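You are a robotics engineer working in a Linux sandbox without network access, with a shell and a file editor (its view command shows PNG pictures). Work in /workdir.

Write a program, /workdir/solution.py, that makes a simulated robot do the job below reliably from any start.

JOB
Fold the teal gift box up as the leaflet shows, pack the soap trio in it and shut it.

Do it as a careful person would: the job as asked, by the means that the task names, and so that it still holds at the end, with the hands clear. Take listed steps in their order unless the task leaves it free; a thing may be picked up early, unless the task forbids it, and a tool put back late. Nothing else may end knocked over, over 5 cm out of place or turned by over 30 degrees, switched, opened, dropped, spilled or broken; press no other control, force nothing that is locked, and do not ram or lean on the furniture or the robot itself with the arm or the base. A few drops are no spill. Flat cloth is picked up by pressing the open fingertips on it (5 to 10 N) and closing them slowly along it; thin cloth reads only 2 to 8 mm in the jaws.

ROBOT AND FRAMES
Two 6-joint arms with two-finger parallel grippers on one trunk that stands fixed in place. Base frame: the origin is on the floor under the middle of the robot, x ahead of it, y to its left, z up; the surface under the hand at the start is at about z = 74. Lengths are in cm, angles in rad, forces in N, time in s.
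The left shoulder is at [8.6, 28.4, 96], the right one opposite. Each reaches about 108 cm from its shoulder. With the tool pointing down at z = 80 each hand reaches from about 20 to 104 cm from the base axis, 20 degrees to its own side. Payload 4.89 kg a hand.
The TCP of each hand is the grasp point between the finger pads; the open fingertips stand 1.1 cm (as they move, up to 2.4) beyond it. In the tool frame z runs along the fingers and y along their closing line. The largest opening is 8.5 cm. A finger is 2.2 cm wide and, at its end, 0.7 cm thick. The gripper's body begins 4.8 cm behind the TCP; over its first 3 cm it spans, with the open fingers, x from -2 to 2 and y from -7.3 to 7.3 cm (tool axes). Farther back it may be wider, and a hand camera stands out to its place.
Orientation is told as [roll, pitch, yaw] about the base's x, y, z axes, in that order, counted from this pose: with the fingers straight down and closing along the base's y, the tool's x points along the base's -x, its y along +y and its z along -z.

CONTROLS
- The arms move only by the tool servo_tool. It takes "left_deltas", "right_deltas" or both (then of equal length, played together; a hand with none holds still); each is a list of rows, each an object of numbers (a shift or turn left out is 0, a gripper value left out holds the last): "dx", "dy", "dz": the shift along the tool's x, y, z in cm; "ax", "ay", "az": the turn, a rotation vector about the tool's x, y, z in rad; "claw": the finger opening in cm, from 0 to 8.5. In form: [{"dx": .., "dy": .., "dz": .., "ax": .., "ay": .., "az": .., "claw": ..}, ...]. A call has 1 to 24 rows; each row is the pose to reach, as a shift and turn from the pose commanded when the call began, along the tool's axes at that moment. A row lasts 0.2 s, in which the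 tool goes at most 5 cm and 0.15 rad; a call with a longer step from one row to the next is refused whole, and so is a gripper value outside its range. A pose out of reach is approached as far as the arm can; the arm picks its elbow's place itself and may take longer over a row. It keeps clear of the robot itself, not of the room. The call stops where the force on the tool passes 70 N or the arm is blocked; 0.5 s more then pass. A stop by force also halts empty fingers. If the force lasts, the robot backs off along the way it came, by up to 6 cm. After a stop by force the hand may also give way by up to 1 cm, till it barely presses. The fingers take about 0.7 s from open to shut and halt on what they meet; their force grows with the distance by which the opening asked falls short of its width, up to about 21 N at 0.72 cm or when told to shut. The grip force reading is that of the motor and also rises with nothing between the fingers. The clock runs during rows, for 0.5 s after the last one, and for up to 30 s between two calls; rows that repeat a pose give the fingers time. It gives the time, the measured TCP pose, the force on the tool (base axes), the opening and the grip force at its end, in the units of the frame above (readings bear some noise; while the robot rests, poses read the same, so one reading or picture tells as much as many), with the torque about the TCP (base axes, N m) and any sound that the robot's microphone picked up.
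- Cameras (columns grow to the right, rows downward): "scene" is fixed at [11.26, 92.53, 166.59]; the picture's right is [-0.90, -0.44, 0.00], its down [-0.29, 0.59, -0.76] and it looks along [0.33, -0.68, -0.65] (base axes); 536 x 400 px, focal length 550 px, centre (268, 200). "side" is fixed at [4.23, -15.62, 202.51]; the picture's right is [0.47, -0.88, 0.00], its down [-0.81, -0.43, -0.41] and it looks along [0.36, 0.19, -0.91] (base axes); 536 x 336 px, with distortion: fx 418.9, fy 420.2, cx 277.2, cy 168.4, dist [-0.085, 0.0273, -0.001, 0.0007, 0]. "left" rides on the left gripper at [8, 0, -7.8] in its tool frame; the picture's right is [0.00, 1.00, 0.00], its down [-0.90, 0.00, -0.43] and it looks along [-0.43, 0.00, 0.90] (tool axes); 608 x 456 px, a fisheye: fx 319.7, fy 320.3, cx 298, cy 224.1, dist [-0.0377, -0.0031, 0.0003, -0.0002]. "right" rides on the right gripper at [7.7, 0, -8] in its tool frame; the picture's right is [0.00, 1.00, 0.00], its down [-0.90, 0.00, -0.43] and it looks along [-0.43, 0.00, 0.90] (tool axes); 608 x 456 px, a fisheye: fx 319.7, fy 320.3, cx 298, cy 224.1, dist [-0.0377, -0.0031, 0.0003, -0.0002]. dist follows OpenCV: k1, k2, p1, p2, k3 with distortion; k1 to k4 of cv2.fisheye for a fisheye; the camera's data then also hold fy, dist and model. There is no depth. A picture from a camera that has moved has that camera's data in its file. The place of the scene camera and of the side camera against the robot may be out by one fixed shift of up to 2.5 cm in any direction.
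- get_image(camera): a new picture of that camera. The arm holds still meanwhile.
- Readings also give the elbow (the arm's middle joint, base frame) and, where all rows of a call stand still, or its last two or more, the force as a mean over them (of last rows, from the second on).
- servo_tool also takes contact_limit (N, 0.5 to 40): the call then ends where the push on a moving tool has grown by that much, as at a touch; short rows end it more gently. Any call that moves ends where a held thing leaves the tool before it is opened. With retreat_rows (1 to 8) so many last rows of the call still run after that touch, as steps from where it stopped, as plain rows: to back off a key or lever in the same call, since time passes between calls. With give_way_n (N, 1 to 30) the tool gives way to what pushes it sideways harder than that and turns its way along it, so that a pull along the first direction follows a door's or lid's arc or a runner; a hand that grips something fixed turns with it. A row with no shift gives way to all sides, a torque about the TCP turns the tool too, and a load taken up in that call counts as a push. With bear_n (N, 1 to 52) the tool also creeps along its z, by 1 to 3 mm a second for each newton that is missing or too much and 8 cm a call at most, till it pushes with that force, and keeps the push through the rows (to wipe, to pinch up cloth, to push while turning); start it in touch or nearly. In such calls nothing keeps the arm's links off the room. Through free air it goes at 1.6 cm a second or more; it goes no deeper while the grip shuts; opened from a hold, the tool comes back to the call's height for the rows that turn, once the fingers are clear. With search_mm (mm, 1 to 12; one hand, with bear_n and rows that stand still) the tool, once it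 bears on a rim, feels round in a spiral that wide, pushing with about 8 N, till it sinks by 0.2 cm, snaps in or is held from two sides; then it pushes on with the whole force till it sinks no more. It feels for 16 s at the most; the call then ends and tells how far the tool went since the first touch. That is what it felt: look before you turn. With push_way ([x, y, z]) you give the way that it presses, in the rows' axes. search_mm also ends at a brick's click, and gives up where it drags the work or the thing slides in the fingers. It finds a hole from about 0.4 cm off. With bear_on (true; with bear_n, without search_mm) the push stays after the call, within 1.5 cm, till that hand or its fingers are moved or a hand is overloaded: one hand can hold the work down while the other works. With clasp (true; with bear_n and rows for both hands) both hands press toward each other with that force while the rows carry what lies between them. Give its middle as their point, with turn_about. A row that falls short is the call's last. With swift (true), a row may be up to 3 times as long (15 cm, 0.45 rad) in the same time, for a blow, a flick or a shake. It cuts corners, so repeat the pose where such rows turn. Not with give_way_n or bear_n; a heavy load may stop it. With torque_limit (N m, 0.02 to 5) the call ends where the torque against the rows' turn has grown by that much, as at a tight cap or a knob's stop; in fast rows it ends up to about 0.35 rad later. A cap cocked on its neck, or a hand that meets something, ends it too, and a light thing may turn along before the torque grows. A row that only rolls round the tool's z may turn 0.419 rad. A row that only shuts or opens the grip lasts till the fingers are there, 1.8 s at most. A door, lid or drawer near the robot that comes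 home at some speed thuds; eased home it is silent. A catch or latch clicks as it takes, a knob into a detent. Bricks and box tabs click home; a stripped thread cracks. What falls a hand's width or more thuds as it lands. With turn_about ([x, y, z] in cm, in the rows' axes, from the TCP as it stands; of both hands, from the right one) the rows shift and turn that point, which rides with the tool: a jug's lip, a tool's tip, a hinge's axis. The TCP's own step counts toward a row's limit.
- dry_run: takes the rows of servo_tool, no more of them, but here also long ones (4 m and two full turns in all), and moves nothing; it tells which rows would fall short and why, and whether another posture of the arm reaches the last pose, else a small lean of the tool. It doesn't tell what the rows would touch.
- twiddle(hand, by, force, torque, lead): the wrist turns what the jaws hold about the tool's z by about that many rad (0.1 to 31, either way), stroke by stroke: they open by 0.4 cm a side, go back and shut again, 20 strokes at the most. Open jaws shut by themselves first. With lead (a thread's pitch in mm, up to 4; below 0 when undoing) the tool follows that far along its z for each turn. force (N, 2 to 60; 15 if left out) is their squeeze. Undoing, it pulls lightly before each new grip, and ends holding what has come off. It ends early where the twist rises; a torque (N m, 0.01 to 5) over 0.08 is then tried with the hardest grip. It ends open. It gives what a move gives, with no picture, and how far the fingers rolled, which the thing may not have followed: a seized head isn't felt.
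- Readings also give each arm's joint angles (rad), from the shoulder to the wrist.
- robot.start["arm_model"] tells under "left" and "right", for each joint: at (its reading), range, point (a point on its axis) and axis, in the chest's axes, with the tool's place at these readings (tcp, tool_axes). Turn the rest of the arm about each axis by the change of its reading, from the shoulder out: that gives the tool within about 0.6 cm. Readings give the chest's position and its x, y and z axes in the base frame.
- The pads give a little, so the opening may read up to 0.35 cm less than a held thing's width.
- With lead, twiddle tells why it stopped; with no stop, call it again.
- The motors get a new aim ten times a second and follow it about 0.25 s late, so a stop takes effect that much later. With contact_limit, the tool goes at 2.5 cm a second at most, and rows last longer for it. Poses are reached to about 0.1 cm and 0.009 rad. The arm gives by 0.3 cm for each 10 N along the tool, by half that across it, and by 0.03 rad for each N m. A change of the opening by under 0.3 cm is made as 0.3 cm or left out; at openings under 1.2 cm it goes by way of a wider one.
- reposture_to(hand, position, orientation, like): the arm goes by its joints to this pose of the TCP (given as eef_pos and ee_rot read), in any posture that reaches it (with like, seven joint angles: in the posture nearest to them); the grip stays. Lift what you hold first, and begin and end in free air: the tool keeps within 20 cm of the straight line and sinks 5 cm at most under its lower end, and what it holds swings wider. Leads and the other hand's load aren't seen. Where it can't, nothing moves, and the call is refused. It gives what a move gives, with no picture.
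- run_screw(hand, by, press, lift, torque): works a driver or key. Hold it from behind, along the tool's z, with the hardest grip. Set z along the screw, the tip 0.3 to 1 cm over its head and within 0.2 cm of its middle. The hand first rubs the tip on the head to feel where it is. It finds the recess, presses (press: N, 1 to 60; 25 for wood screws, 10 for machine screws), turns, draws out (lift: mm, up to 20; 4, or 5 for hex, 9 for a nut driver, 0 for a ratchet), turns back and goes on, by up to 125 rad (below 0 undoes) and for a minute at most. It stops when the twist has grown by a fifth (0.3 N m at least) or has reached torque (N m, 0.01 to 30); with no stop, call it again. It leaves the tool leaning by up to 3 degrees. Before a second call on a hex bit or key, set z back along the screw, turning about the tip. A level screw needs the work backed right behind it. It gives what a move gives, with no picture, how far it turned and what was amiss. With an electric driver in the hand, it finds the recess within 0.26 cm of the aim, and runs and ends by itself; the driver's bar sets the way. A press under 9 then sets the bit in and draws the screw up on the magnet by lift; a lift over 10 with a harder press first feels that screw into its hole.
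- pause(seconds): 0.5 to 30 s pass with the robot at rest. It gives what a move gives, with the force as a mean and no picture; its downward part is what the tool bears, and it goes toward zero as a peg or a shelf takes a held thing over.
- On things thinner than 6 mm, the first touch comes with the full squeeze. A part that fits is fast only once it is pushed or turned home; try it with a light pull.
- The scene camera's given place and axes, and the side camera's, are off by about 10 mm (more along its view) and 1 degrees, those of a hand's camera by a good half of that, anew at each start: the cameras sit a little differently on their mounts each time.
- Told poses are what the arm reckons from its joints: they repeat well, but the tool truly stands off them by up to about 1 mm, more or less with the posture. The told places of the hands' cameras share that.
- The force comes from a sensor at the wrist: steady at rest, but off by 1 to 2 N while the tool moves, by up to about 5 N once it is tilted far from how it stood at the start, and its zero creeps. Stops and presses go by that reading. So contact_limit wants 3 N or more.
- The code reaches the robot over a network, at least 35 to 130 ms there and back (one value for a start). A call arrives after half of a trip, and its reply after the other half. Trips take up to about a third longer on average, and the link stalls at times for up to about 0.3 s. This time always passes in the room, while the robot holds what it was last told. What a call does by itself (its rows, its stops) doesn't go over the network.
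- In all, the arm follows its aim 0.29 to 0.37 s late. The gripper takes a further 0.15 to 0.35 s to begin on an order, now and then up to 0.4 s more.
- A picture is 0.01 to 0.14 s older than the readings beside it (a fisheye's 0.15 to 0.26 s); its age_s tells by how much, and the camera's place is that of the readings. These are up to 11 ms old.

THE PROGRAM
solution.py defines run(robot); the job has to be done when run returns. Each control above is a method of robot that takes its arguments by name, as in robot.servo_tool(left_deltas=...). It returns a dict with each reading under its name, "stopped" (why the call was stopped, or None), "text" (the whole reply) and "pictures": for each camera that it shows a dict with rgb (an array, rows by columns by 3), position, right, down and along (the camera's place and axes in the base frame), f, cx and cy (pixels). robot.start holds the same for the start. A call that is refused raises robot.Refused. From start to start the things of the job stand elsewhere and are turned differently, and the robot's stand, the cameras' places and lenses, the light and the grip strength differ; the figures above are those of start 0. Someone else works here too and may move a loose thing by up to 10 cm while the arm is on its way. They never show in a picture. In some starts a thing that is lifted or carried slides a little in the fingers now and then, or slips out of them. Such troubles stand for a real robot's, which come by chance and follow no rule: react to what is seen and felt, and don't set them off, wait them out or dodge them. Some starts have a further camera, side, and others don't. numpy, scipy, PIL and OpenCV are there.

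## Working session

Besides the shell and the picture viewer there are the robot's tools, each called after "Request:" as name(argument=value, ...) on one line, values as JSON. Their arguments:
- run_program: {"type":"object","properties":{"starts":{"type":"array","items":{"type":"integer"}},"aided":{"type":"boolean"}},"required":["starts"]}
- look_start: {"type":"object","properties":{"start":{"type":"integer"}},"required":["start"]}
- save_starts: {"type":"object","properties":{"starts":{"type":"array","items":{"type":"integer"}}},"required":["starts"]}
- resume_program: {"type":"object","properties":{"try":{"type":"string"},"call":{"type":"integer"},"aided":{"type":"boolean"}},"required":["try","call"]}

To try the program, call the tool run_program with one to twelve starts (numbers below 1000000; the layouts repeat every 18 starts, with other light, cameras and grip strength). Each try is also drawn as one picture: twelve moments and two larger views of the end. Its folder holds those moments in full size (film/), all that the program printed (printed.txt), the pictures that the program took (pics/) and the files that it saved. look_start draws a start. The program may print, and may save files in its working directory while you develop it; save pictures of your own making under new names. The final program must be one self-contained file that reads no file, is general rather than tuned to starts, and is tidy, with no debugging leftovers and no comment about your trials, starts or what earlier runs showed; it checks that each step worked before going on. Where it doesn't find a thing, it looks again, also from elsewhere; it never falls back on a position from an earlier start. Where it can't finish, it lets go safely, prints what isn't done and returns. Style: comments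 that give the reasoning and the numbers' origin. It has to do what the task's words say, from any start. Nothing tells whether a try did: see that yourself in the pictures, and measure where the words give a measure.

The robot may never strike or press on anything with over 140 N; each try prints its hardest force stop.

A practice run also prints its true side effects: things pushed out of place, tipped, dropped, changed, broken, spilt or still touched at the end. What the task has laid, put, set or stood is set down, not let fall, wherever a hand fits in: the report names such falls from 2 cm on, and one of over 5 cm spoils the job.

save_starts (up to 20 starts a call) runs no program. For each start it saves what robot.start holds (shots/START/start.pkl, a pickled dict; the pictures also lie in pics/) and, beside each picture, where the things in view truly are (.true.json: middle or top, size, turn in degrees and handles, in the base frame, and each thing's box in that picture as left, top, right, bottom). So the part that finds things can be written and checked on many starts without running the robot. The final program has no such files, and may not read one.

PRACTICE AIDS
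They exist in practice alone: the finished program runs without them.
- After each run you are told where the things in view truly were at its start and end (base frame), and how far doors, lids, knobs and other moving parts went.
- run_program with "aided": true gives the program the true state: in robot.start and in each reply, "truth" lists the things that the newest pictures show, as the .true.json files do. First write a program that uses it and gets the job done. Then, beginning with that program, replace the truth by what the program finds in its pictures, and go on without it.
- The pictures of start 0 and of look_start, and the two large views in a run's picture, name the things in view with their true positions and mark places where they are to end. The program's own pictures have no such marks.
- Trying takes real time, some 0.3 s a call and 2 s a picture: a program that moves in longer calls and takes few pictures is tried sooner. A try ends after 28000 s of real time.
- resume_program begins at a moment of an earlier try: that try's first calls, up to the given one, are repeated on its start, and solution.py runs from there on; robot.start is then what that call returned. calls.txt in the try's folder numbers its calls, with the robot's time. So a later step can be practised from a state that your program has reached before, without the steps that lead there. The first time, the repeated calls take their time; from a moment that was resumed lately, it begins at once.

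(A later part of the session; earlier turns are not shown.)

```bash
cd /workdir; sed -n 1,520p solution.py
```

```text
"""Fold the teal mailer box as its leaflet shows, pack the soap trio and shut the lid.

The box is followed with the two hand cameras: a hinged model of the blank is fitted to the teal
edges in their pictures, which gives its place and the angle of every crease. Each step of the
leaflet starts from such a look, is judged by the next one and is repeated if it fell short.

Card springs back to a little over half of the angle it was bent to, so every crease is bent far
beyond square and held there for some seconds, while the other hand pins the box to the table.
The soap goes in once the side walls are locked, before the lid's flaps narrow the way.

Lengths are in cm, angles in degrees, forces in N. The box frame has its origin on the table under
the middle of the box's floor, u to the right, v toward the lid and z up.
"""
import collections
import contextlib
import math
import re

import cv2
import numpy as np
from scipy.optimize import least_squares, minimize
from scipy.spatial.transform import Rotation

HANDS = ('left', 'right')
SIDE = {'left': -1, 'right': 1}
OTHER = {'left': 'right', 'right': 'left'}
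U, V, Z = np.eye(3)
TABLE = 74.0    # height of the table top, as the task gives it


class Setback(Exception):
    """A step went wrong in a way that a fresh look and another attempt may mend."""


def vec(*values):
    return np.array(values, float)


def cos_sin(angle):
    return math.cos(math.radians(angle)), math.sin(math.radians(angle))


def turn(axis, angle):
    return cv2.Rodrigues(np.asarray(axis, float) * math.radians(angle))[0]


def wrap(angle, period=360):
    return (angle + period / 2) % period - period / 2


# ---------------------------------------------------------------------------------------------
# The things. All sizes are measured from rectified pictures of the flat blank and of the soap.

CARD = 0.28                 # thickness; the creases turn about the card's mid-plane
WALL = 5.3                  # height of a wall, from crease to edge
FRONT_V, BACK_V, LID_V, TUCK_V, END_V = -5.63, 5.65, 10.95, 21.92, 26.55
EAR_U, OUTER_U, TOP_U, INNER_U, END_U, WING_U = 8.99, 9.32, 14.62, 15.31, 20.42, 8.19
SOAP = vec(12.6, 5.4, 2.8)


def both_sides(half):
    return half + [(-u, v) for u, v in reversed(half)]


def panel_table():
    """name: (parent, a point of the crease, its axis, the outline in the flat blank)."""
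    notch = [(1.05 * cos_sin(a)[0], FRONT_V - WALL + 1.05 * cos_sin(a)[1]) for a in (70, 35, 0)]
    panels = {
        'floor': (None, None, None, both_sides([(OUTER_U, FRONT_V), (OUTER_U, BACK_V)])),
        'front': ('floor', (0, FRONT_V), -U,
                  both_sides(notch + [(EAR_U, FRONT_V - WALL), (EAR_U, FRONT_V)])),
        'back': ('floor', (0, BACK_V), U, both_sides([(EAR_U, BACK_V), (EAR_U, LID_V)])),
        'lid': ('back', (0, LID_V), U, both_sides([(WING_U, LID_V), (WING_U, TUCK_V)])),
        'tuck': ('lid', (0, TUCK_V), U,
                 both_sides([(7.73, TUCK_V), (7.73, 24.6), (7.2, 25.9), (5.85, END_V)])),
    }
    ear = [(EAR_U, 5.85), (13.6, 5.85), (14.17, 6.4), (14.17, 9.12), (11.6, 10.57), (EAR_U, 10.7)]
    wing = [(WING_U, 11.3), (9.35, 11.63), (10.7, 12.8), (12.6, 15.7), (12.6, 19.8), (WING_U, 21.3)]

    def strip(u0, u1, v0, v1):
        return [(u0, -v0), (u1, -v1), (u1, v1), (u0, v0)]

    for hand, s in SIDE.items():
        for name, parent, outline in (
                ('front ear', 'front', [(u, -v) for u, v in ear]),
                ('back ear', 'back', ear),
                ('wing', 'lid', wing),
                ('outer', 'floor', strip(OUTER_U, TOP_U, 5.77, 5.77)),
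                ('top', f'{hand} outer', strip(TOP_U, INNER_U, 5.35, 5.35)),
                ('inner', f'{hand} top', strip(INNER_U, END_U, 5.35, 5.1))):
            outline = [(s * u, v) for u, v in outline]
            panels[f'{hand} {name}'] = (parent, (outline[0][0], 0), -s * V, outline)
    return panels


PANELS = panel_table()
NAMES = list(PANELS)


class Blank:
    """Sample points of the flat blank, in its mid-plane, each with the number of its panel."""
    PER_CM, CORNER = 20, vec(-22, -12)      # scale and corner of the map of panel numbers

    def __init__(self):
        self.map = np.full((40 * self.PER_CM, 44 * self.PER_CM), 255, np.uint8)
        rim, outward, owner = [], [], []
        for k, name in enumerate(NAMES):
            outline = np.array(PANELS[name][3], float)
            cv2.fillPoly(self.map, [np.int32(np.round((outline - self.CORNER) * self.PER_CM))], k)
            sense = np.sign(cv2.contourArea(np.float32(outline), oriented=True))
            for a, b in zip(outline, np.roll(outline, -1, 0)):
                length = np.linalg.norm(b - a)
                count = round(length / 0.7)
                rim += [a + (b - a) * (i + 0.5) / count for i in range(count)]
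                outward += [sense * vec(b[1] - a[1], a[0] - b[0], 0) / length] * count
                owner += [k] * count
        self.rim = np.column_stack([rim, np.full(len(rim), CARD / 2)])
        self.outward, self.rim_panel = np.array(outward), np.array(owner)
        # Rim points with no card beside them lie on cut edges, which are brown.
        self.cut = self.panel_at(self.rim + 0.12 * self.outward) == 255
        grid = np.mgrid[-20:21:2, -10:27:2, :1].reshape(3, -1).T + CARD / 2 * Z
        self.inside = grid[self.panel_at(grid) < 255]
        self.inside_panel = self.panel_at(self.inside)

    def panel_at(self, points):
        cell = np.round((points[..., :2] - self.CORNER) * self.PER_CM).clip(0, 9999).astype(int)
        height, width = self.map.shape
        return self.map[cell[..., 1].clip(0, height - 1), cell[..., 0].clip(0, width - 1)]


BLANK = Blank()


def fold(state):
    """Rotations and shifts that take each panel from the flat blank to the base frame.

    A state holds the box's x, y and yaw (the direction of u) and each crease's angle."""
    R, t = [turn(Z, state['yaw'])], [vec(state['x'], state['y'], TABLE)]
    for name in NAMES[1:]:
        parent, point, axis, _ = PANELS[name]
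        k, point, bend = NAMES.index(parent), vec(*point, CARD / 2), turn(axis, state[name])
        R.append(R[k] @ bend)
        t.append(t[k] + R[k] @ (point - bend @ point))
    return np.array(R), np.array(t)


def placed(folded, panels, points):
    R, t = folded
    return np.einsum('nij,nj->ni', R[panels], points) + t[panels]


def first_hit(folded, eye, points):
    """Where the line of sight to each point first meets card: 1 is at the point, inf nowhere."""
    R, t = folded
    origin = np.einsum('kji,kj->ki', R, eye - t)[:, None]
    ray = (points - eye) @ R
    along = (CARD / 2 - origin[..., 2]) / (ray[..., 2] + 1e-9)
    on_card = BLANK.panel_at(origin + along[..., None] * ray) == np.arange(len(R))[:, None]
    return np.where(on_card & (along > 0), along, np.inf).min(0)


# ---------------------------------------------------------------------------------------------
# Seeing

TEAL = 0.16     # half of the card's share of green, see View


def sample(image, pixels):
    pixels = np.float32(pixels)
    flat = pixels.reshape(-1, 2)
    rows = np.resize(flat, (len(flat) // 1000 + 1, 1000, 2))    # remap takes no very long rows
    values = cv2.remap(image, rows, None, cv2.INTER_LINEAR)
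    return values.ravel()[:len(flat)].reshape(pixels.shape[:-1])


def colour_cast(picture):
    """How light and camera tint grey. The dark quarter at a picture's foot is the grey gripper."""
    row, column = round(picture['cy']), round(picture['cx'])
    foot = np.float32(picture['rgb'][row + 140:, column - 200:column + 200]).reshape(-1, 3)
    grey = foot[foot.sum(1) <= np.percentile(foot.sum(1), 25)].mean(0)
    return grey / grey[1]


class View:
    """A picture of a hand camera, sorted by colour. mount is that camera's error of place."""

    def __init__(self, picture, cast, mount):
        self.picture, self.mount = picture, mount
        self.told_axes = np.column_stack([picture[k] for k in ('right', 'down', 'along')])
        r, g, b = cv2.split(cv2.GaussianBlur(np.float32(picture['rgb'] / cast), (0, 0), 0.7))
        warm = (r - b > 0.25 * r + 8) & (g > b + 0.3 * (r - b)) & (r > 0.9 * g)
        # Green beyond a mix of red and blue. The mix is chosen so that the wood comes out as zero,
        # like grey, black and brown; teal then lies far above zero and the soap's pink far below.
        mix = np.median((g - b)[warm] / (r - b)[warm]) if warm.mean() > 0.02 else 0.75
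        self.green = g - mix * r - (1 - mix) * b
        self.share = self.green / (np.maximum(r, g) + 12)
        self.teal = self.share > TEAL
        self.wood = warm & (abs(self.share) < 0.1)
        self.vote = np.float32(self.teal) - self.wood
        # Nothing can be told beyond the fisheye's circle, nor behind the hand's own shut fingers,
        # which are whatever is neither card nor wood in a wedge at the foot of the picture.
        row, column = np.indices(g.shape)
        row, column = row - picture['cy'], abs(column - picture['cx'])
        wedge = (row > 25) & ((column < 85) | (row > 70 + 0.5 * column))
        fingers = cv2.morphologyEx(np.uint8(wedge & ~self.teal & ~self.wood), cv2.MORPH_OPEN,
                                   np.ones((9, 9)))
        self.clear = np.float32((cv2.dilate(fingers, np.ones((9, 9))) == 0)
                                & (np.hypot(row, column) < 315))

    @property
    def eye(self):
        return self.picture['position'] + self.told_axes @ self.mount[:3]

    def project(self, points):
        p = self.picture
        seen = (points - self.eye) @ self.told_axes @ turn(self.mount[3:], 1)
        radius = np.hypot(seen[..., 0], seen[..., 1]) + 1e-9
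        angle = np.arctan2(radius, seen[..., 2]).clip(0, 1.5)
        scale = angle * np.polyval([*reversed(p['dist']), 1], angle ** 2) / radius
        return seen[..., :2] * scale[..., None] * (p['f'], p['fy']) + (p['cx'], p['cy'])


class Edges:
    """The rim points of the model at which a view should show teal ending."""

    def __init__(self, view, state):
        folded, eye, panel = fold(state), view.eye, BLANK.rim_panel
        middle = placed(folded, panel, BLANK.rim)
        outward = np.einsum('nij,nj->ni', folded[0][panel], BLANK.outward)
        distance = np.linalg.norm(eye - middle, axis=1)
        sight = (eye - middle) / distance[:, None]
        facing = (sight * folded[0][panel, :, 2]).sum(1)
        side = np.where(facing < 0, -1, 1)[:, None]
        normal = side * folded[0][panel, :, 2]      # of the face that the camera sees
        # That face's teal ends against the background, or at a brown cut edge that is turned to
        # the camera. Card that lies behind such an edge has its teal end at the edge's far side.
        near, far = middle + CARD / 2 * normal, middle - CARD / 2 * normal
        in_sight = first_hit(folded, eye, near - 0.2 * outward) > 1 - 0.1 / distance
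        beyond = outward - (outward * sight).sum(1)[:, None] * sight
        beyond /= np.linalg.norm(beyond, axis=1)[:, None] + 1e-9
        behind = first_hit(folded, eye, middle + 0.45 * beyond)
        brown = BLANK.cut & ((sight * outward).sum(1) > 0.4)
        use = np.concatenate([in_sight & (np.isinf(behind) | brown) & (abs(facing) > 0.12),
                              in_sight & brown & np.isfinite(behind) & (behind > 1)])
        points = np.vstack([near, far])[use]
        away = np.vstack([beyond, -beyond])[use]
        along = np.tile(np.cross(normal, outward), (2, 1))[use]
        rim = np.vstack([BLANK.rim + side * CARD / 2 * Z, BLANK.rim - side * CARD / 2 * Z])[use]
        pixels = view.project(points)
        tangent = view.project(points + 0.1 * along) - pixels
        across = tangent[:, ::-1] * (1, -1) / (np.linalg.norm(tangent, axis=1)[:, None] + 1e-9)
        across *= np.sign((across * (view.project(points + 0.1 * away) - pixels)).sum(1))[:, None]
        clear = np.minimum(*[sample(view.clear, pixels + k * across) for k in (-4, 4)]) > 0.9
        self.view, self.pixels, self.across = view, pixels[clear], across[clear]
        self.panel, self.rim = np.tile(panel, 2)[use][clear], rim[clear]

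    def find(self, reach):
        """Looks for the end of teal within reach pixels of each point; tells where it found one."""
        steps = np.arange(-reach - 2, reach + 2.25, 0.5)
        line = self.pixels[:, None] + steps[:, None] * self.across[:, None]
        green, share = sample(self.view.green, line), sample(self.view.share, line)
        # A shadow's edge darkens the teal, but leaves its share of the colour as it is.
        inner, outer = share[:, :-8], np.minimum(share[:, 8:], share[:, 6:-2])
        drop, steps = green[:, 3:-5] - green[:, 5:-3], steps[4:-4]
        slope = ((inner > TEAL) & (outer < 0.6 * inner)) * drop.clip(0)
        best = np.argmax(slope / (1 + (steps / reach) ** 2), axis=1)
        near = (abs(steps - steps[best, None]) <= 1) * drop.clip(1e-3) ** 2
        self.offset = (near * steps).sum(1) / near.sum(1)
        self.found = slope.any(1)
        return self.found

    def misfit(self, folded):
        shift = self.view.project(placed(folded, self.panel, self.rim)) - self.pixels
        return ((shift * self.across).sum(1) - self.offset)[self.found]


POSE = ('x', 'y', 'yaw')


def refine(views, state, free=(), reaches=(8, 4, 2, 2), mounts=()):
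    """Fits the pose, the free creases and the given camera mounts to the edges in the views."""
    keys, state = POSE + tuple(free), dict(state)
    start = np.concatenate([[state[k] for k in keys], np.zeros(6 * len(mounts))])
    values = np.concatenate([start[:len(keys)], *mounts])
    # What each number may be off by; the task gives about 0.6 cm and 0.6 degrees for the mounts.
    spread = np.array([3, 3, 6] + [5] * len(free) + [0.6] * 6 * len(mounts))

    def adopt(values):
        state.update(zip(keys, values))
        for mount, part in zip(mounts, values[len(keys):].reshape(-1, 6)):
            mount[:] = part

    def misfit(values):
        adopt(values)
        folded = fold(state)
        return np.concatenate([e.misfit(folded) for e in edges] + [(values - start) / spread / 2])

    for reach in reaches:
        edges = [Edges(view, state) for view in views]
        for e in edges:
            e.find(reach)
        values = least_squares(misfit, values, loss='cauchy', f_scale=reach / 4, x_scale=spread,
                               max_nfev=8).x
        adopt(values)
    # A fit may arrive at a crease's angle the long way round.
    return {**state, **{name: wrap(state[name] - 90) + 90 for name in free}}


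def agreement(views, state):
    """The share of the model's edges that the pictures bear out within two pixels."""
    found = np.concatenate([Edges(view, state).find(2) for view in views])
    return found.sum() / (len(found) + 5)


def search(views, state, span, swing):
    """The pose within span cm and swing degrees that lays the most of the model on teal."""
    shape = placed(fold({**state, 'x': 0, 'y': 0, 'yaw': 0}), BLANK.inside_panel, BLANK.inside)
    best = vec(*[state[k] for k in POSE])
    for span, swing, step in ((span, swing, 2.0), (2, 8, 0.5)):
        offsets = np.arange(-span, span + 0.1, step)
        places = np.array([(best[0] + dx, best[1] + dy, 0) for dx in offsets for dy in offsets])
        # Only places are tried that have no bare wood under the middle of the floor.
        middle = sum(sample(v.vote, v.project(places + TABLE * Z)) for v in views)
        places = places[middle >= min(0.5, middle.max())]
        trials = []
        for yaw in best[2] + np.arange(-swing, swing + 0.1, 4 * step):
            points = places[:, None] + shape @ turn(Z, yaw).T
            votes = sum(sample(v.vote, v.project(points)).sum(1) for v in views)
            top = votes >= votes.max() - 0.5
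            trials.append((votes.max(), *places[top, :2].mean(0), yaw))
        trials = np.array(trials)
        best = trials[trials[:, 0] >= trials[:, 0].max() - 0.5][0, 1:]
    return {**state, **dict(zip(POSE, best))}


def evidence(views, state):
    """Edges of the model that the pictures show, less most of those that they do not."""
    found = np.concatenate([Edges(view, state).find(2) for view in views])
    return found.sum() - 0.7 * (~found).sum()


# The angles at which a crease can come to rest: about 0.6 of the farthest that it can be bent.
RESTS = {'front': (0, 105), 'back': (0, 105), 'ear': (-40, 113), 'lid': (-48, 93),
         'tuck': (-24, 113), 'wing': (-12, 113), 'outer': (0, 70), 'inner': (0, 90)}


def sweep(views, state, creases, free):
    """Tries creases at all their angles, since a fit keeps to the edges that it starts near."""
    for _ in range(2):
        before = state
        for name in creases:
            angles = np.arange(*RESTS[name.split()[-1]], 4.0)
            trials = [state] + [{**state, name: angle} for angle in angles]
            state = max(trials, key=lambda trial: evidence(views, trial) + 3 * (trial is trials[0]))
        if state is before:
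            break
        state = refine(views, state, free, (4, 2, 2))
    return state


def estimate(views, state, expected, loose):
    """The box's state after a step, which may have reached the expected angles or done nothing."""
    free = [name for name in NAMES if name in loose]
    bent = [name for name in NAMES if name in expected and name.split()[-1] in RESTS]
    guesses = [{**state, **expected}, state][:1 + bool(expected)]
    fits = [refine(views, guess, free) for guess in guesses]
    if max(agreement(views, fit) for fit in fits) < 0.8:    # it may have been moved, by up to 10 cm
        fits += [refine(views, search(views, guess, 14, 40), free, (16, 8, 4, 2))
                 for guess in guesses]
    fits = sorted(fits, key=lambda fit: evidence(views, fit))[-2:]
    fits = [sweep(views, fit, bent, free) for fit in fits]
    return max(fits, key=lambda fit: evidence(views, fit))


def soap_corners(x, y, yaw, z=TABLE):
    corners = np.array([(a, b, c) for a in (-0.5, 0.5) for b in (-0.5, 0.5) for c in (0, 1)])
    return (corners * SOAP) @ turn(Z, yaw).T + (x, y, z)


def find_soap(view, z=TABLE):
    """The soap trio, lying at height z, as (x, y, yaw, overlap with its outline), or None."""
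    # The ribbon joins the pink and the lilac bar to one patch; its hull is the trio's outline.
    # Their share of green is about -0.15, and they tint the wood beside them by up to -0.07.
    patches = []
    for level in (-0.11, -0.08):
        pink = cv2.morphologyEx(np.uint8(view.share < level), cv2.MORPH_CLOSE, np.ones((5, 5)))
        contours = cv2.findContours(pink, cv2.RETR_EXTERNAL, cv2.CHAIN_APPROX_NONE)[0]
        patches += sorted(contours, key=cv2.contourArea)[-3:]
    grid = np.mgrid[-60:61, -70:71, :1].reshape(3, -1).T + vec(*view.eye[:2], z + SOAP[2] / 2)
    grid_pixels = np.float32(view.project(grid))
    best = None
    for patch in patches:
        hull = np.float32(cv2.convexHull(patch))
        mask = cv2.fillConvexPoly(np.zeros(pink.shape, np.float32), np.int32(hull), 1)
        covered = grid[sample(mask, grid_pixels) > 0.5, :2]
        if not 30 < len(covered) < 250:     # square cm; the trio's top has 68
            continue
        axis = np.linalg.eigh(np.cov(covered.T))[1][:, 1]
        guess = vec(*covered.mean(0), math.degrees(math.atan2(axis[1], axis[0])))

        def mismatch(pose):
            corners = soap_corners(*pose, z)
            corners += 0.04 * (corners.mean(0) - corners)       # the bars' edges are rounded
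            points = np.linspace(corners[:4], corners[4:], 5).reshape(-1, 3)
            outline = cv2.convexHull(np.float32(view.project(points)))
            common = cv2.intersectConvexConvex(outline, hull)[0]
            return -common / (cv2.contourArea(outline) + cv2.contourArea(hull) - common)

        simplex = guess + np.vstack([np.zeros(3), np.diag([0.7, 0.7, 5])])
        fit = minimize(mismatch, guess, method='Nelder-Mead',
                       options={'initial_simplex': simplex, 'xatol': 0.02, 'fatol': 1e-3})
        if -fit.fun > (best[3] if best else 0.55):
            best = (*fit.x, -fit.fun)
    return best


def table_span(views, state, soap, y):
    """From where to where in x the table is bare across the lid's width about y.

    It begins at the table's front edge and ends at the leaflet's foot."""
    xs = np.arange(5, 130, 0.5)
    grid = np.stack(np.broadcast_arrays(xs, y + np.arange(-10, 11, 2.0)[:, None], TABLE), -1)
    bare = sum(sample(np.float32(v.wood), v.project(grid)) for v in views) > 0.5
    folded = fold(state)
    for view in views:      # what the box covers or hides counts as table
        hidden = np.isfinite(first_hit(folded, view.eye, grid.reshape(-1, 3) + 0.1 * Z))
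        bare |= hidden.reshape(bare.shape) & (view is views[0])
    if soap:
        bare |= np.hypot(grid[..., 0] - soap[0], grid[..., 1] - soap[1]) < 8
    # Gaps under 2.5 cm are grain, slots and shadows.
    bare = cv2.morphologyEx(np.uint8(bare), cv2.MORPH_CLOSE, np.ones((1, 5))) > 0
    middle = np.searchsorted(xs, state['x'] + 4)
    near = [xs[:middle][~row[:middle]].max(initial=xs[0]) for row in bare]
    far = [xs[middle:][~row[middle:]].min(initial=xs[-1]) for row in bare]
    return np.median(near), np.percentile(far, 20)


# ---------------------------------------------------------------------------------------------
# Moving. A way is (TCP position, tool axes, opening); the last two may be left out. Ways are
# written for the right hand, and the left hand plays their mirror image, so +u is the own side.

DOWN = np.column_stack([-V, -U, -Z])    # fingers down, closing along u, camera toward the front
ACROSS = turn(Z, 90) @ DOWN             # fingers down, closing along v, camera to the own side
HALF_FINGER = 1.1                       # half a finger's width
GIVE = vec(0.015, 0.015, 0.03)          # cm by which the arm yields per N, in tool axes


def lean(camera, angle, toward):
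    """The tool leaning by an angle. Directions count from the front (0) to the own side (90)."""
    c, s = cos_sin(toward)
    return turn(vec(c, s, 0), angle) @ turn(Z, camera) @ DOWN


def tip_length(opening):
    """How far the fingertips stand beyond the TCP: the links swing on a 5.7 cm radius."""
    return math.sqrt(5.7 ** 2 - (opening / 2 - 0.7) ** 2) - 3.297


def tips_at(point, R, opening=0):
    """The way that puts the middle between the fingertips at a point."""
    return vec(*point) - R[:, 2] * tip_length(opening), R, opening


def tip_corners(R, opening=0):
    """The fingertips' corners, from the TCP: the pad's edge, its back and the end of the bevel."""
    return np.array([(x, s * (opening / 2 + y), tip_length(opening) - z)
                     for x in (-HALF_FINGER, HALF_FINGER) for s in (-1, 1)
                     for y, z in ((0, 0), (0.4, 0.03), (1.2, 0.76))]) @ R.T


def foremost(R, direction, opening=0):
    """The spot of the fingertips that first meets a surface lying in that direction."""
    corners = tip_corners(R, opening)
    depth = corners @ direction
    return corners[depth > depth.max() - 0.02].mean(0)


HOME = (vec(22, -3, 23), lean(0, 12, 90), 0)    # clear of the upright lid, with the box in view
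FLAT_VIEW = (vec(17, -1, 14), lean(90, 50, 90), 0)


class Hand:
    def __init__(self, rig, name):
        self.rig, self.name = rig, name
        self.tare()

    def read(self, key):
        return self.rig.reply[f'{self.name}_{key}']

    def measured(self):
        tool = Rotation.from_euler('xyz', self.read('ee_rot')).as_matrix() @ np.diag([-1, 1, -1])
        return vec(*self.read('eef_pos')), tool

    def tare(self):
        """In free air: zeroes the force and takes the measured pose as the commanded one."""
        self.zero, self.commanded = vec(*self.read('contact_force')), self.measured()

    def resync(self):
        """After a call that chose its own end: the commanded pose lies ahead by the arm's give."""
        p, R = self.measured()
        self.commanded = p - R @ (GIVE * ((self.read('contact_force') - self.zero) @ R)), R

    @property
    def axes(self):
        return self.rig.axes * (SIDE[self.name], 1, 1)

    def to_base(self, p, R):
        return self.rig.origin + self.axes @ p, self.axes @ R * (1, SIDE[self.name], 1)

    def to_own(self, p, R):
        return (p - self.rig.origin) @ self.axes, self.axes.T @ R * (1, SIDE[self.name], 1)

    @property
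    def aim(self):
        return self.to_own(*self.commanded)

    @property
    def position(self):
        return self.to_own(*self.measured())[0]
```

```bash
cd /workdir; sed -n 520,1020p solution.py
```

```text
    @property
    def force(self):
        return (self.read('contact_force') - self.zero) @ self.axes

    def rows(self, ways, step, swing):
        """Cuts ways into rows of at most step cm and swing rad, as (position, axes, opening)."""
        (p0, R0), rows = self.aim, []
        for way in ways:
            p, R, opening = (*way, None, None)[:3]
            p, R = vec(*p), R0 if R is None else R
            spin = Rotation.from_matrix(R @ R0.T).as_rotvec()
            count = math.ceil(max(np.linalg.norm(p - p0) / step, np.linalg.norm(spin) / swing, 0.1))
            rows += [(p0 + (p - p0) * f, cv2.Rodrigues(spin * f)[0] @ R0, opening)
                     for f in np.arange(1, count + 1) / count]
            p0, R0 = p, R
        return rows

    def go(self, *ways, **options):
        return self.rig.move({self: ways}, **options)

    def travel(self, *ways):
        """A quick move that ends in free air."""
        self.go(*ways, step=4)
        self.tare()

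    def shift(self, offset, opening=None):
        p, R = self.aim
        return p + offset, R, opening

    def open(self, opening):
        self.go(*[self.shift(0, opening)] * 4)      # 0.8 s of rows, for the fingers to get there

    def bear(self, ways, force):
        """Presses down through the ways and keeps the push while the other hand works."""
        reading = np.clip(force + self.zero[2], 1, 52)
        self.go(*ways, bear_n=float(reading), bear_on=True,
                push_way=(-Z @ self.aim[1] * (1, SIDE[self.name], 1)).tolist())


class Rig:
    """The two hands, and the frame in which their ways are given."""

    def __init__(self, robot):
        self.robot, self.reply, self.clicks = robot, robot.start, 0
        self.set_frame(0, 0, -90)
        self.hands = {name: Hand(self, name) for name in HANDS}

    def set_frame(self, x, y, yaw):
        self.origin, self.axes = vec(x, y, TABLE), turn(Z, yaw)

    def call(self, control, **arguments):
        reply = getattr(self.robot, control)(**arguments)
        self.reply = {**self.reply, **reply}
        self.clicks += ' '.join(re.findall(r'^heard.*', reply['text'], re.M)).count('click')
        return reply

    def wait(self, seconds):
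        self.call('pause', seconds=seconds)

    def move(self, ways, step=3.0, swing=0.14, **options):
        """Plays each hand's ways, together. Gives True if a touch (contact_limit) ended them."""
        rows = {hand: hand.rows(ways[hand], step, swing) for hand in ways}
        for _ in range(100):
            count = min(24, max(map(len, rows.values())))
            if count == 0:
                break
            deltas, goal = {}, {}
            for hand in rows:
                part = rows[hand][:count] or [hand.shift(0)]
                part += part[-1:] * (count - len(part))
                deltas[f'{hand.name}_deltas'] = [self.delta(hand, *row) for row in part]
                goal[hand] = hand.to_base(*part[-1][:2])
            stopped = self.call('servo_tool', **deltas, **options)['stopped']
            for hand in rows:
                if stopped or 'bear_n' in options:
                    hand.resync()
                else:
                    hand.commanded = goal[hand]
            if stopped and 'left the tool' in stopped:
                # Card that slides off a fingertip ends a call, too. The move goes on from there;
                # who carries something checks the opening afterwards.
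                done = int(re.search(r'row (\d+)', stopped).group(1)) - 1
                rows = {h: h.rows(r[done:], 1.01 * step, 1.01 * swing) for h, r in rows.items()}
            elif stopped and 'contact_limit' in options and 'changed' in stopped:
                return True
            elif stopped:
                raise Setback(stopped)
            else:
                rows = {hand: rest[count:] for hand, rest in rows.items()}
        for hand in ways:
            if np.linalg.norm(hand.measured()[0] - hand.commanded[0]) > 2.5:
                raise Setback(f'the {hand.name} arm fell short of its pose')
        return False

    @staticmethod
    def delta(hand, p, R, opening):
        (p, R), (p0, R0) = hand.to_base(p, R), hand.commanded
        values = [*(p - p0) @ R0, *Rotation.from_matrix(R0.T @ R).as_rotvec()]
        row = dict(zip(('dx', 'dy', 'dz', 'ax', 'ay', 'az'), map(float, values)))
        return row if opening is None else {**row, 'claw': float(opening)}

    def travel(self, ways):
        self.move(ways, step=4)
        for hand in ways:
            hand.tare()


# ---------------------------------------------------------------------------------------------
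# The handgrips. All ways are in the box frame and follow from the blank's measures above.

def pin(hand, spot, R, force, opening=0, brace=0):
    """Presses the fingertips on flat card, so that friction holds the box against the folding.

    The table holds only 0.45 of the force, so the hand can brace itself against a push to come:
    shifted by 1 cm, it takes about 12 N of it."""
    p = vec(*spot, CARD) - foremost(R, -Z, opening)
    hand.travel((p + 7 * Z, R, opening))
    if hand.go((p + 0.6 * Z, R), (p + 0.6 * Z, R), step=1, contact_limit=6):
        raise Setback('something is in the way of the holding hand')
    hand.tare()
    p += 0.05 * Z
    hand.go((p, R), step=0.3)
    hand.bear([(p + share * brace, R) for share in (0, 0, 0, 0.3, 0.6, 1, 1)], force)


def pin_side_flap(hand):
    """Holds the box by its still flat inner wall, well away from the ears and the lid."""
    pin(hand, (17.9, 0), lean(90, 20, 90), 40, opening=6)


def unpin(hand, height=8):
    p = hand.position       # a braced hand relaxes first, or it would drag the box along
    hand.go((p - 0.4 * Z,), (p + height * Z,), step=2)
    hand.tare()


def withdraw(hand):
    """From wherever a step broke off: loosens the grip, backs out along the fingers and goes up."""
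    hand.resync()
    p, R, width = hand.position, hand.aim[1], hand.read('width')
    if p[2] < 22:
        hand.go(*[(p, R, min(width + 2, 8.5) if width > 0.15 else 0)] * 4)
        p = p - 6 * R[:, 2]
        hand.travel((p, R), ((*p[:2], max(p[2], 24)), R))


def jaws(u, z, opening, inward=0, told=None, v=-1.2):
    """Jaws closing along u with their tips' middle at (u, v, z), the tool leaning inward."""
    p, R, _ = tips_at((u, v, z), turn(V, -inward) @ DOWN, opening)
    return p, R, opening if told is None else told


WALL_U = 8.975      # the middle of a finished side wall, which is three cards (1 cm) thick


def hold_wall(hand, force, v, z):
    """Takes a finished side wall between the fingers and presses it on the table."""
    hand.travel(jaws(15, 14, 3, v=v - 2), jaws(WALL_U, 9, 3, v=v))
    if hand.go(jaws(WALL_U, z, 3, v=v), step=1, contact_limit=5):
        raise Setback('the fingers did not get astride the side wall')
    hand.tare()
    hand.go(*[jaws(WALL_U, z, 1, told=0, v=v)] * 4)
    hand.bear([jaws(WALL_U, z - 0.35, 1, told=0, v=v)] * 5, force)


def leave_wall(hand):
    p, R = hand.position, hand.aim[1]
    hand.go(*[(p, R)] * 2, *[(p, R, 3)] * 3, ((*p[:2], 10), R), ((20, -5, 18), R, 0))
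    hand.tare()


def scoop(hand, edge, inward, force, length, R):
    """Raises a flat flap by its cut edge, as with a fingernail; gives where that edge was.

    No finger gets under 2.8 mm card. So its upright side is pressed against the edge until the
    friction there outweighs the crease, and then goes up along the edge's arc about the crease."""
    toe = foremost(R, -Z) + HALF_FINGER * inward
    edge, table = vec(*edge, 0), None
    for _ in range(3):
        p = edge - 0.8 * inward - toe
        hand.go((p + 6 * Z, R, 0))
        hand.tare()
        if hand.go((p + 0.5 * Z, R), (p + 0.5 * Z, R), step=1, contact_limit=6):
            raise Setback('something is in the way of the scooping finger')
        hand.tare()
        if table is None:
            if not hand.go((p - 0.5 * Z, R), step=0.1, contact_limit=3):
                raise Setback('no table beside the edge')
            table = hand.position[2]
        p[2] = table - 0.12     # a few N on the table, so that the finger cannot ride up the edge
        hand.go((p, R), (p + 0.7 * inward, R), step=0.3)
        p += 0.7 * inward
        for _ in range(8):
            push = -hand.force @ inward - 0.4 * max(hand.force[2], 0)   # less the table's friction
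            if push > force - 2:
                break
            p += inward * np.clip((force - push) * 0.025, 0.06, 0.35)
            hand.go((p, R))
        touched = hand.position + toe
        p[2] = table
        hand.go(*[(p + length * ((1 - cos_sin(a)[0]) * inward + cos_sin(a)[1] * Z)
                   + min(0.1, 0.008 * a) * inward, R) for a in range(4, 45, 4)], step=0.5)
        if -hand.force @ inward > 2:    # the flap now leans on the finger
            return touched
        hand.go(hand.shift(2 * Z))
        force += 3
    raise Setback('the flap would not come up')


def press_front_wall(hand, top, seconds, crease=FRONT_V):
    """Presses the raised front wall on to the angle top, with a fingertip beside its notch."""
    R = lean(0, 20, 90)     # leaning away from the holder
    toe = foremost(R, -Z) + HALF_FINGER * V

    def at(angle):
        # A wall that still leans outward meets the finger with its edge, 0.6 cm before the tip.
        c, s = cos_sin(angle)
        radius = np.interp(angle, (70, 125), (3.2, 4.2))
        v = crease - np.interp(angle, (70, 90), (0.6, 0)) - radius * c - 0.14 * s
        return vec(2.7, v, 0.14 + radius * s - 0.14 * c) - toe, R

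    ways = [at(angle) for angle in np.linspace(70, top, 9)]
    hand.go(*ways, step=0.7)
    hand.rig.wait(seconds)
    hand.go(*ways[-2::-1], ((4, -12, 7), R), ((16, -10, 14), R), step=1.5)


def raise_front_wall(worker, holder, top):
    # The holder's rubber pads, not its finger backs, must bear on the floor: they grip better.
    pin(holder, (0, 4), lean(100, 35, 100), 42, brace=-V)
    worker.rig.confirm(worker)
    worker.travel(((10, -13, 10), DOWN, 0))
    edge = scoop(worker, (2.7, FRONT_V - WALL), V, 20, WALL, DOWN)
    press_front_wall(worker, top, 10, edge[1] + WALL)
    unpin(holder)


def bend_front_wall_again(hand, top, seconds):
    hand.travel(tips_at((6, -14, 10), DOWN), tips_at((2.7, -13, 1.2), DOWN))
    press_front_wall(hand, top, seconds)


def raise_tuck(worker, holder):
    """Stands the tuck flap up: it is the only handle by which the lid can be lifted."""
    pin(holder, (1, 16), lean(80, 35, 80), 42, brace=V)
    worker.rig.confirm(worker)
    worker.travel(((16, 22, 14), DOWN, 0))
    crease = scoop(worker, (2, END_V), -V, 20, END_V - TUCK_V, DOWN)[1] - (END_V - TUCK_V)
    worker.go(*[tips_at((2, crease + v + HALF_FINGER, 3.1), DOWN) for v in (1.8, -1.3)], step=0.7)
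    worker.rig.wait(3)
    worker.go(((2, crease + 5, 7), DOWN), ((14, 22, 14), DOWN))
    unpin(holder, 9)


def behind_back_wall(angle, R, above=0.0):
    """The way that has the fingertip on the back wall's outside, the wall being at an angle."""
    c, s = cos_sin(angle)
    spot = vec(3, BACK_V + 4.3 * c + 0.14 * s, 0.14 + 4.3 * s - 0.14 * c + above)
    return spot - foremost(R, -Z), R, 0


def press_back_wall(hand, top, seconds):
    """Presses the raised back wall on to the angle top. The tool leans clear of the lid."""
    R = lean(135, 42, 145)
    ways = [behind_back_wall(angle, R) for angle in np.linspace(60, top, 9)]
    p = ways[0][0] + 3 * V
    approach = [(p + (17, -3, 8), R, 0), (p + (17, 0, 2), R), (p, R)]
    hand.travel(*approach)
    hand.go(*ways, step=0.7)
    hand.rig.wait(seconds)
    hand.travel(*ways[::-2], *approach[::-1])


def raise_back_wall(worker, holder, top):
    """Swings lid and back wall up by the tuck flap, then presses the wall on from behind."""
    rig, crease = worker.rig, vec(0, BACK_V, 0.14)

    def handle(angle, pull=0.25):
        # The tuck's crease moves on its arc, pulled a little outward to keep the lid straight.
        c, s = cos_sin(angle)
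        R = turn(U, max(0, angle - 85) / 2) @ ACROSS
        return crease + (TUCK_V - BACK_V + pull) * vec(0, c, s) - 2.96 * R[:, 2], R

    def behind(angle, above=0.0):
        return behind_back_wall(angle, lean(90, 28, 135), above)

    pin(holder, (3, -2), lean(0, 35, 80), 35)
    rig.confirm(worker)
    grip = vec(0, TUCK_V, 3.1)
    worker.travel((grip + (0, 0.4, 9), ACROSS, 8.5))
    if worker.go((grip + 0.4 * V, ACROSS), step=1, contact_limit=6):
        raise Setback('the fingers did not get astride the tuck flap')
    worker.go((grip + 0.2 * V, ACROSS, 6), (grip + 0.1 * V, ACROSS, 4), (grip, ACROSS, 2),
              *[(grip, ACROSS, 0)] * 3)
    worker.go(*[handle(a) for a in range(5, 86, 5)], step=1.5)
    rig.wait(3)
    # Near 50 degrees the crease is slack, so the holder can change over to the side flap, out of
    # the lid's way.
    worker.go(*[handle(a, 0.1) for a in range(75, 44, -10)])
    unpin(holder, 7)
    holder.travel(((15, -2, 10),))
    pin_side_flap(holder)
    worker.go(*[handle(a) for a in range(50, 131, 5)], handle(135, 0), step=1.5)
    # Pulling farther would only bend the lid's crease. The wall itself is pressed from here on.
    unpin(holder, 6)
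    holder.travel(((18, 6, 13), behind(0)[1], 0), (behind(135)[0] + (6, 5, 8),), behind(135, 1.5))
    holder.go(behind(133), step=0.5)
    for angle in np.linspace(140, top, 3):
        rig.move({holder: [behind(angle + 0.7 * (angle - 138))], worker: [handle(angle - 3, 0.1)]},
                 step=4.9)
    rig.wait(10)
    rig.move({holder: [behind(135)], worker: [handle(135, 0.1)]}, step=4.9)
    holder.travel(behind(135, 2), (behind(135)[0] + (8, 6, 9),), ((24, 4, 16),))
    worker.go(*[handle(a, 0.1) for a in range(130, 89, -10)])
    worker.open(8.5)
    worker.travel(worker.shift(7 * Z), worker.shift(vec(20, 0, 7)))


def bend_ear(hand, end, top):
    """Sweeps a fingertip round an ear's upright crease; end is -1 at the front, 1 at the back."""
    ways = []
    for angle in (-50, -20, 10, 40, 70, 100, 130, top):
        c, s = cos_sin(angle)
        along, outside = vec(c, -end * s, 0), vec(s, end * c, 0)
        # At the back the tool leans away from the upright lid and its wing.
        toward = np.interp(angle, (0, 90, 170), (120, 75, 0))
        R = DOWN if end < 0 else lean(toward, np.interp(angle, (0, 90, 170), (42, 35, 25)), toward)
        radius = np.interp(angle, (0, 60, 120), (3.9, 3.6, 3.4))
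        finger = HALF_FINGER * abs(R[:, 0] @ outside) + 1.2 * abs(R[:, 1] @ outside) + CARD / 2
        ways.append(tips_at(vec(EAR_U, 5.7 * end, 1.6) + radius * along + finger * outside, R))
    p, R, _ = ways[0]
    hand.travel((p - 9 * R[:, 2] + (2, 2 * end, 0), R, 0), (p + 0.7 * end * V, R))
    hand.go(*ways, step=1.2)
    hand.rig.wait(3)
    p, R, _ = ways[-1]
    p = p - (1.5, 2.2 * end, 0)
    hand.travel((p, R), (p - 8 * R[:, 2], R), (p - 8 * R[:, 2] + (13, 0, 1), R))


def outer_tip(u, z, opening, inward=0, told=None):
    """Like jaws, but with the outer finger's tip at (u, z)."""
    c, s = cos_sin(inward)
    return jaws(u - opening / 2 * c, z - opening / 2 * s, opening, inward, told)


def go_gently(hand, ways, step, what):
    """Goes the ways one by one, and gives up where the card pushes back harder than it should."""
    for way in ways:
        hand.go(way, step=step)
        if np.linalg.norm(hand.force) > 45:
            raise Setback(f'{what} jammed')


def crease_side_flap(hand, angles):
    """Raises a side flap, whose three creases stand at these angles, and bends its top strip."""
    widths = np.diff((OUTER_U, TOP_U, INNER_U, END_U))
    u, z = widths @ np.array([cos_sin(a) for a in np.cumsum(angles)]) + (OUTER_U, 0)
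    hand.travel(((24, 0, 14), ACROSS, 0))
    if z < 1:
        # The edge is felt more exactly than it is seen, and the top strip is only 0.7 cm wide.
        edge = scoop(hand, (END_U, -0.3), -U, 14, 5.4, ACROSS)
        hand.rig.origin += hand.axes @ U * (edge[0] - END_U + 0.15)
    else:
        # An edge that stands clear of the table is simply taken along its arc.
        hand.travel(*[tips_at((END_U + 3, -1.5, height), ACROSS) for height in (8, 0.4)])
        arc = [5.4 * vec(*cos_sin(a)) for a in range(0, 50, 5) if 5.4 * cos_sin(a)[1] > z]
        hand.go(*[tips_at((u + HALF_FINGER + du, -1.5, 0.4 + dz), ACROSS)
                  for du, dz in (point - arc[0] for point in arc)], step=0.5)

    def on_outer_wall(angle):
        c, s = cos_sin(angle)
        return jaws(OUTER_U + 4.1 * c - 0.14 * s + 1.1, 0.2 + 4.1 * s + 0.14 * c, 2.2)

    def lifted(angle):
        c, s = cos_sin(angle)
        return jaws(OUTER_U - 0.1 + WALL * c, 0.6 + WALL * s, 0.3, 15, 0)

    # Pushing the flap over bends its three creases by chance shares.
    hand.go(*[tips_at((u + HALF_FINGER, -1.5, z), ACROSS)
              for u, z in ((17.2, 3.6), (15.3, 5.9), (13, 7.7), (10, 8.4), (7.5, 8))], step=1)
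    hand.travel(*[tips_at((u, -1.5, z), ACROSS) for u, z in ((13.1, 10), (15.1, 13))],
                jaws(13.8, 12.5, 7))
    # The top strip needs a bend of its own. The jaws take the flap between them, lay the outer
    # wall back on the table, and the outer finger rolls the strip up round the inner one.
    hand.go(jaws(13.8, 5.5, 7), jaws(13.4, 5, 2.2), *map(on_outer_wall, (50, 35, 20, 8)),
            outer_tip(15.5, 0.15, 2.2), step=1)
    go_gently(hand, [outer_tip(14.95, 0.1, 2.2), outer_tip(14.85, 0.33, 2.2, 6),
                     outer_tip(14.6, 0.58, 2.2, 13), *[jaws(13.85, 0.4, 0.3, 13, 0)] * 2],
              0.15, 'the top strip')
    if hand.read('width') < CARD / 2:
        raise Setback('the side flap is not between the fingers')
    # The strip is bent far enough when the TCP has come to 13.6; stiffer card takes a harder push.
    for _ in range(3):
        short = hand.position[0] - 13.6
        if short < 0.1 or hand.force[0] > 32:
            break
        hand.go(hand.shift(short * vec(-1.5, 0, 0.7)), step=0.15)
    hand.rig.wait(5)
    hand.go(lifted(15), lifted(30), step=1)
    hand.open(4)
    hand.travel(hand.shift(-3 * hand.aim[1][:, 2]), jaws(14, 10.5, 4))


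def close_side_wall(hand):
    """Stands a creased side flap up, rolls it over the ears and presses its two tabs home."""
    hand.travel(jaws(21, 10, 5, -20), outer_tip(22, 3, 5, -35))
    # The leaning open jaws form a V: one finger stands the wall up, the other turns the inner
    # wall down, and then they close on both.
    hand.go(*[outer_tip(u, z, 5, -35) for u, z in ((16, 3.2), (13, 3.5), (11, 3.7), (9.5, 3.8))],
            step=0.8)
    go_gently(hand, [outer_tip(9.5, *way) for way in (
        (3.8, 4.7, -17), (3.6, 4.4), (2, 3.6), (1.6, 2.7), (1.6, 1.7), (1.6, 0.95, 0, 0))],
        0.8, 'the inner wall')
    # On their way the tabs scrape over the floor and have to lift the inner wall, which the pad
    # holds down. If the jaws stall there, they let it rise and shut again.
    for _ in range(3):
        if hand.read('width') < 1.2:
            break
        hand.go(*[outer_tip(9.5, 1.6, hand.read('width') + 0.4)] * 3,
                *[outer_tip(9.5, 1.9, 0.95, 0, 0)] * 4)
    # Going down 1.1 cm (about 30 N), the pads hold the tabs over their slots and drag them in.
    hand.go(hand.shift(-1.1 * Z), step=0.2)
    hand.go((hand.position, hand.aim[1]))
    hand.open(3)
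    hand.travel(hand.shift(6 * Z))
    # The wall's top is pressed too, and ever harder as long as a tab's click is missing.
    for v, force in ((-1.2, 22), (2, 28), (-3, 28), (0, 35)):
        hand.travel(jaws(8.8, 7.5, 0, v=v))
        hand.go(jaws(8.8, 5.8, 0, v=v), step=0.8)
        hand.go(jaws(8.8, WALL + CARD - GIVE[2] * force, 0, v=v), step=0.15)
        hand.travel(jaws(8.8, 9, 0, v=v))
        if hand.rig.clicks >= 2:
            break


def on_lid(lid, u, along, inside=0.0):
    """A point by the lid, which stands at an angle (0 upright, 90 shut) on the back wall."""
    c, s = cos_sin(lid)
    return vec(u, BACK_V - along * s - inside * c, WALL + 0.14 + along * c - inside * s)


LID = TUCK_V - LID_V


def open_lid(hand, top):
    """Bends the lid back, so that the gripper fits over the floor with the soap."""
    def at(lid, clear=0.0):
        return tips_at(on_lid(lid, 5, 12.5, 0.14) - (1.2 + clear) * V, DOWN)

    hand.travel(((9, -1, 20), DOWN, 0), at(0, 2))
    hand.go(*map(at, np.linspace(0, top, 6)), step=1.5)
    hand.rig.wait(3)
    hand.travel(at(top / 2, 1), at(top / 2, 4), ((22, 0, 22), DOWN))


def bend_tuck(hand, lid, tuck, top):
    """Grips the tuck flap from above and turns it about its crease, the lid leaning back."""
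    def at(lid, tuck, opening=0):
        c, s = cos_sin(tuck)
        spot = on_lid(lid, 2, LID + 1.2 * c, 1.2 * s)       # 1.2 cm from the crease
        return tips_at(spot, turn(U, lid + tuck) @ ACROSS, opening)

    def path(*corners):
        return [at(*p) for a, b in zip(corners, corners[1:]) for p in np.linspace(a, b, 7)[1:]]

    tuck = max(tuck, -lid)      # the jaws come straight down, and stand the flap up as they shut
    p, R, _ = at(lid, tuck, 7)
    hand.travel((p - 7 * R[:, 2], R, 7), (p, R))
    hand.go(at(lid, tuck, 3), *[at(lid, tuck)] * 4)
    hand.go(*path((lid, tuck), (-45, max(tuck, 40)), (-48, 80), (-48, top)), step=1.5)
    hand.rig.wait(5)
    # The lid is left about upright, where its wings can be reached from the sides.
    hand.go(*path((-48, top), (-10, 80)), at(12, 62), at(-5, 70), step=1.5)
    hand.go(*[at(-5, 70, 5)] * 3)
    hand.travel(hand.shift(-7 * hand.aim[1][:, 2]), ((16, 0, 26), ACROSS))


def bend_wing(hand, lid, gap):
    """Sweeps a wing from behind round its crease, till it is gap cm from the lid's inside."""
    def at(u, inside, along=5.3, angle=60):
        return tips_at(on_lid(lid, u, along, inside), turn(U, lid) @ lean(0, angle, 90))

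    # The tool leans to pass under the tuck flap, but only close to the box: farther out the
    # forearm would swing into the room's wall.
    hand.travel(at(15, -4, 12, 25), at(11.4, -3.5))
    hand.go(at(11.4, -1), at(10.9, 2), at(8.3, 3.8), at(5.9, 3.5), at(5.1, 2), at(5, gap), step=1.2)
    hand.rig.wait(5)
    hand.travel(at(5, 6.7), at(12, 6.7, 8, 50))


def shut_lid(hand, lid):
    """Takes lid and tuck between the open jaws, bends the tuck in and carries both home."""
    def at(lid, tuck, tilt=0.0, wider=0.0, from_tuck=False, sink=0.0):
        # One fingertip lies on the lid and one on the tuck, each 2.8 cm from their crease.
        c, s = cos_sin(tuck)
        back = on_lid(lid, 0, LID - 2.8, -0.14)
        front = on_lid(lid, 0, LID + 2.8 * c + 0.14 * s, 2.8 * s - 0.14 * c)
        line = back - front
        opening = np.linalg.norm(line) + wider
        pitch = math.degrees(math.atan2(line[2], line[1])) + tilt
```

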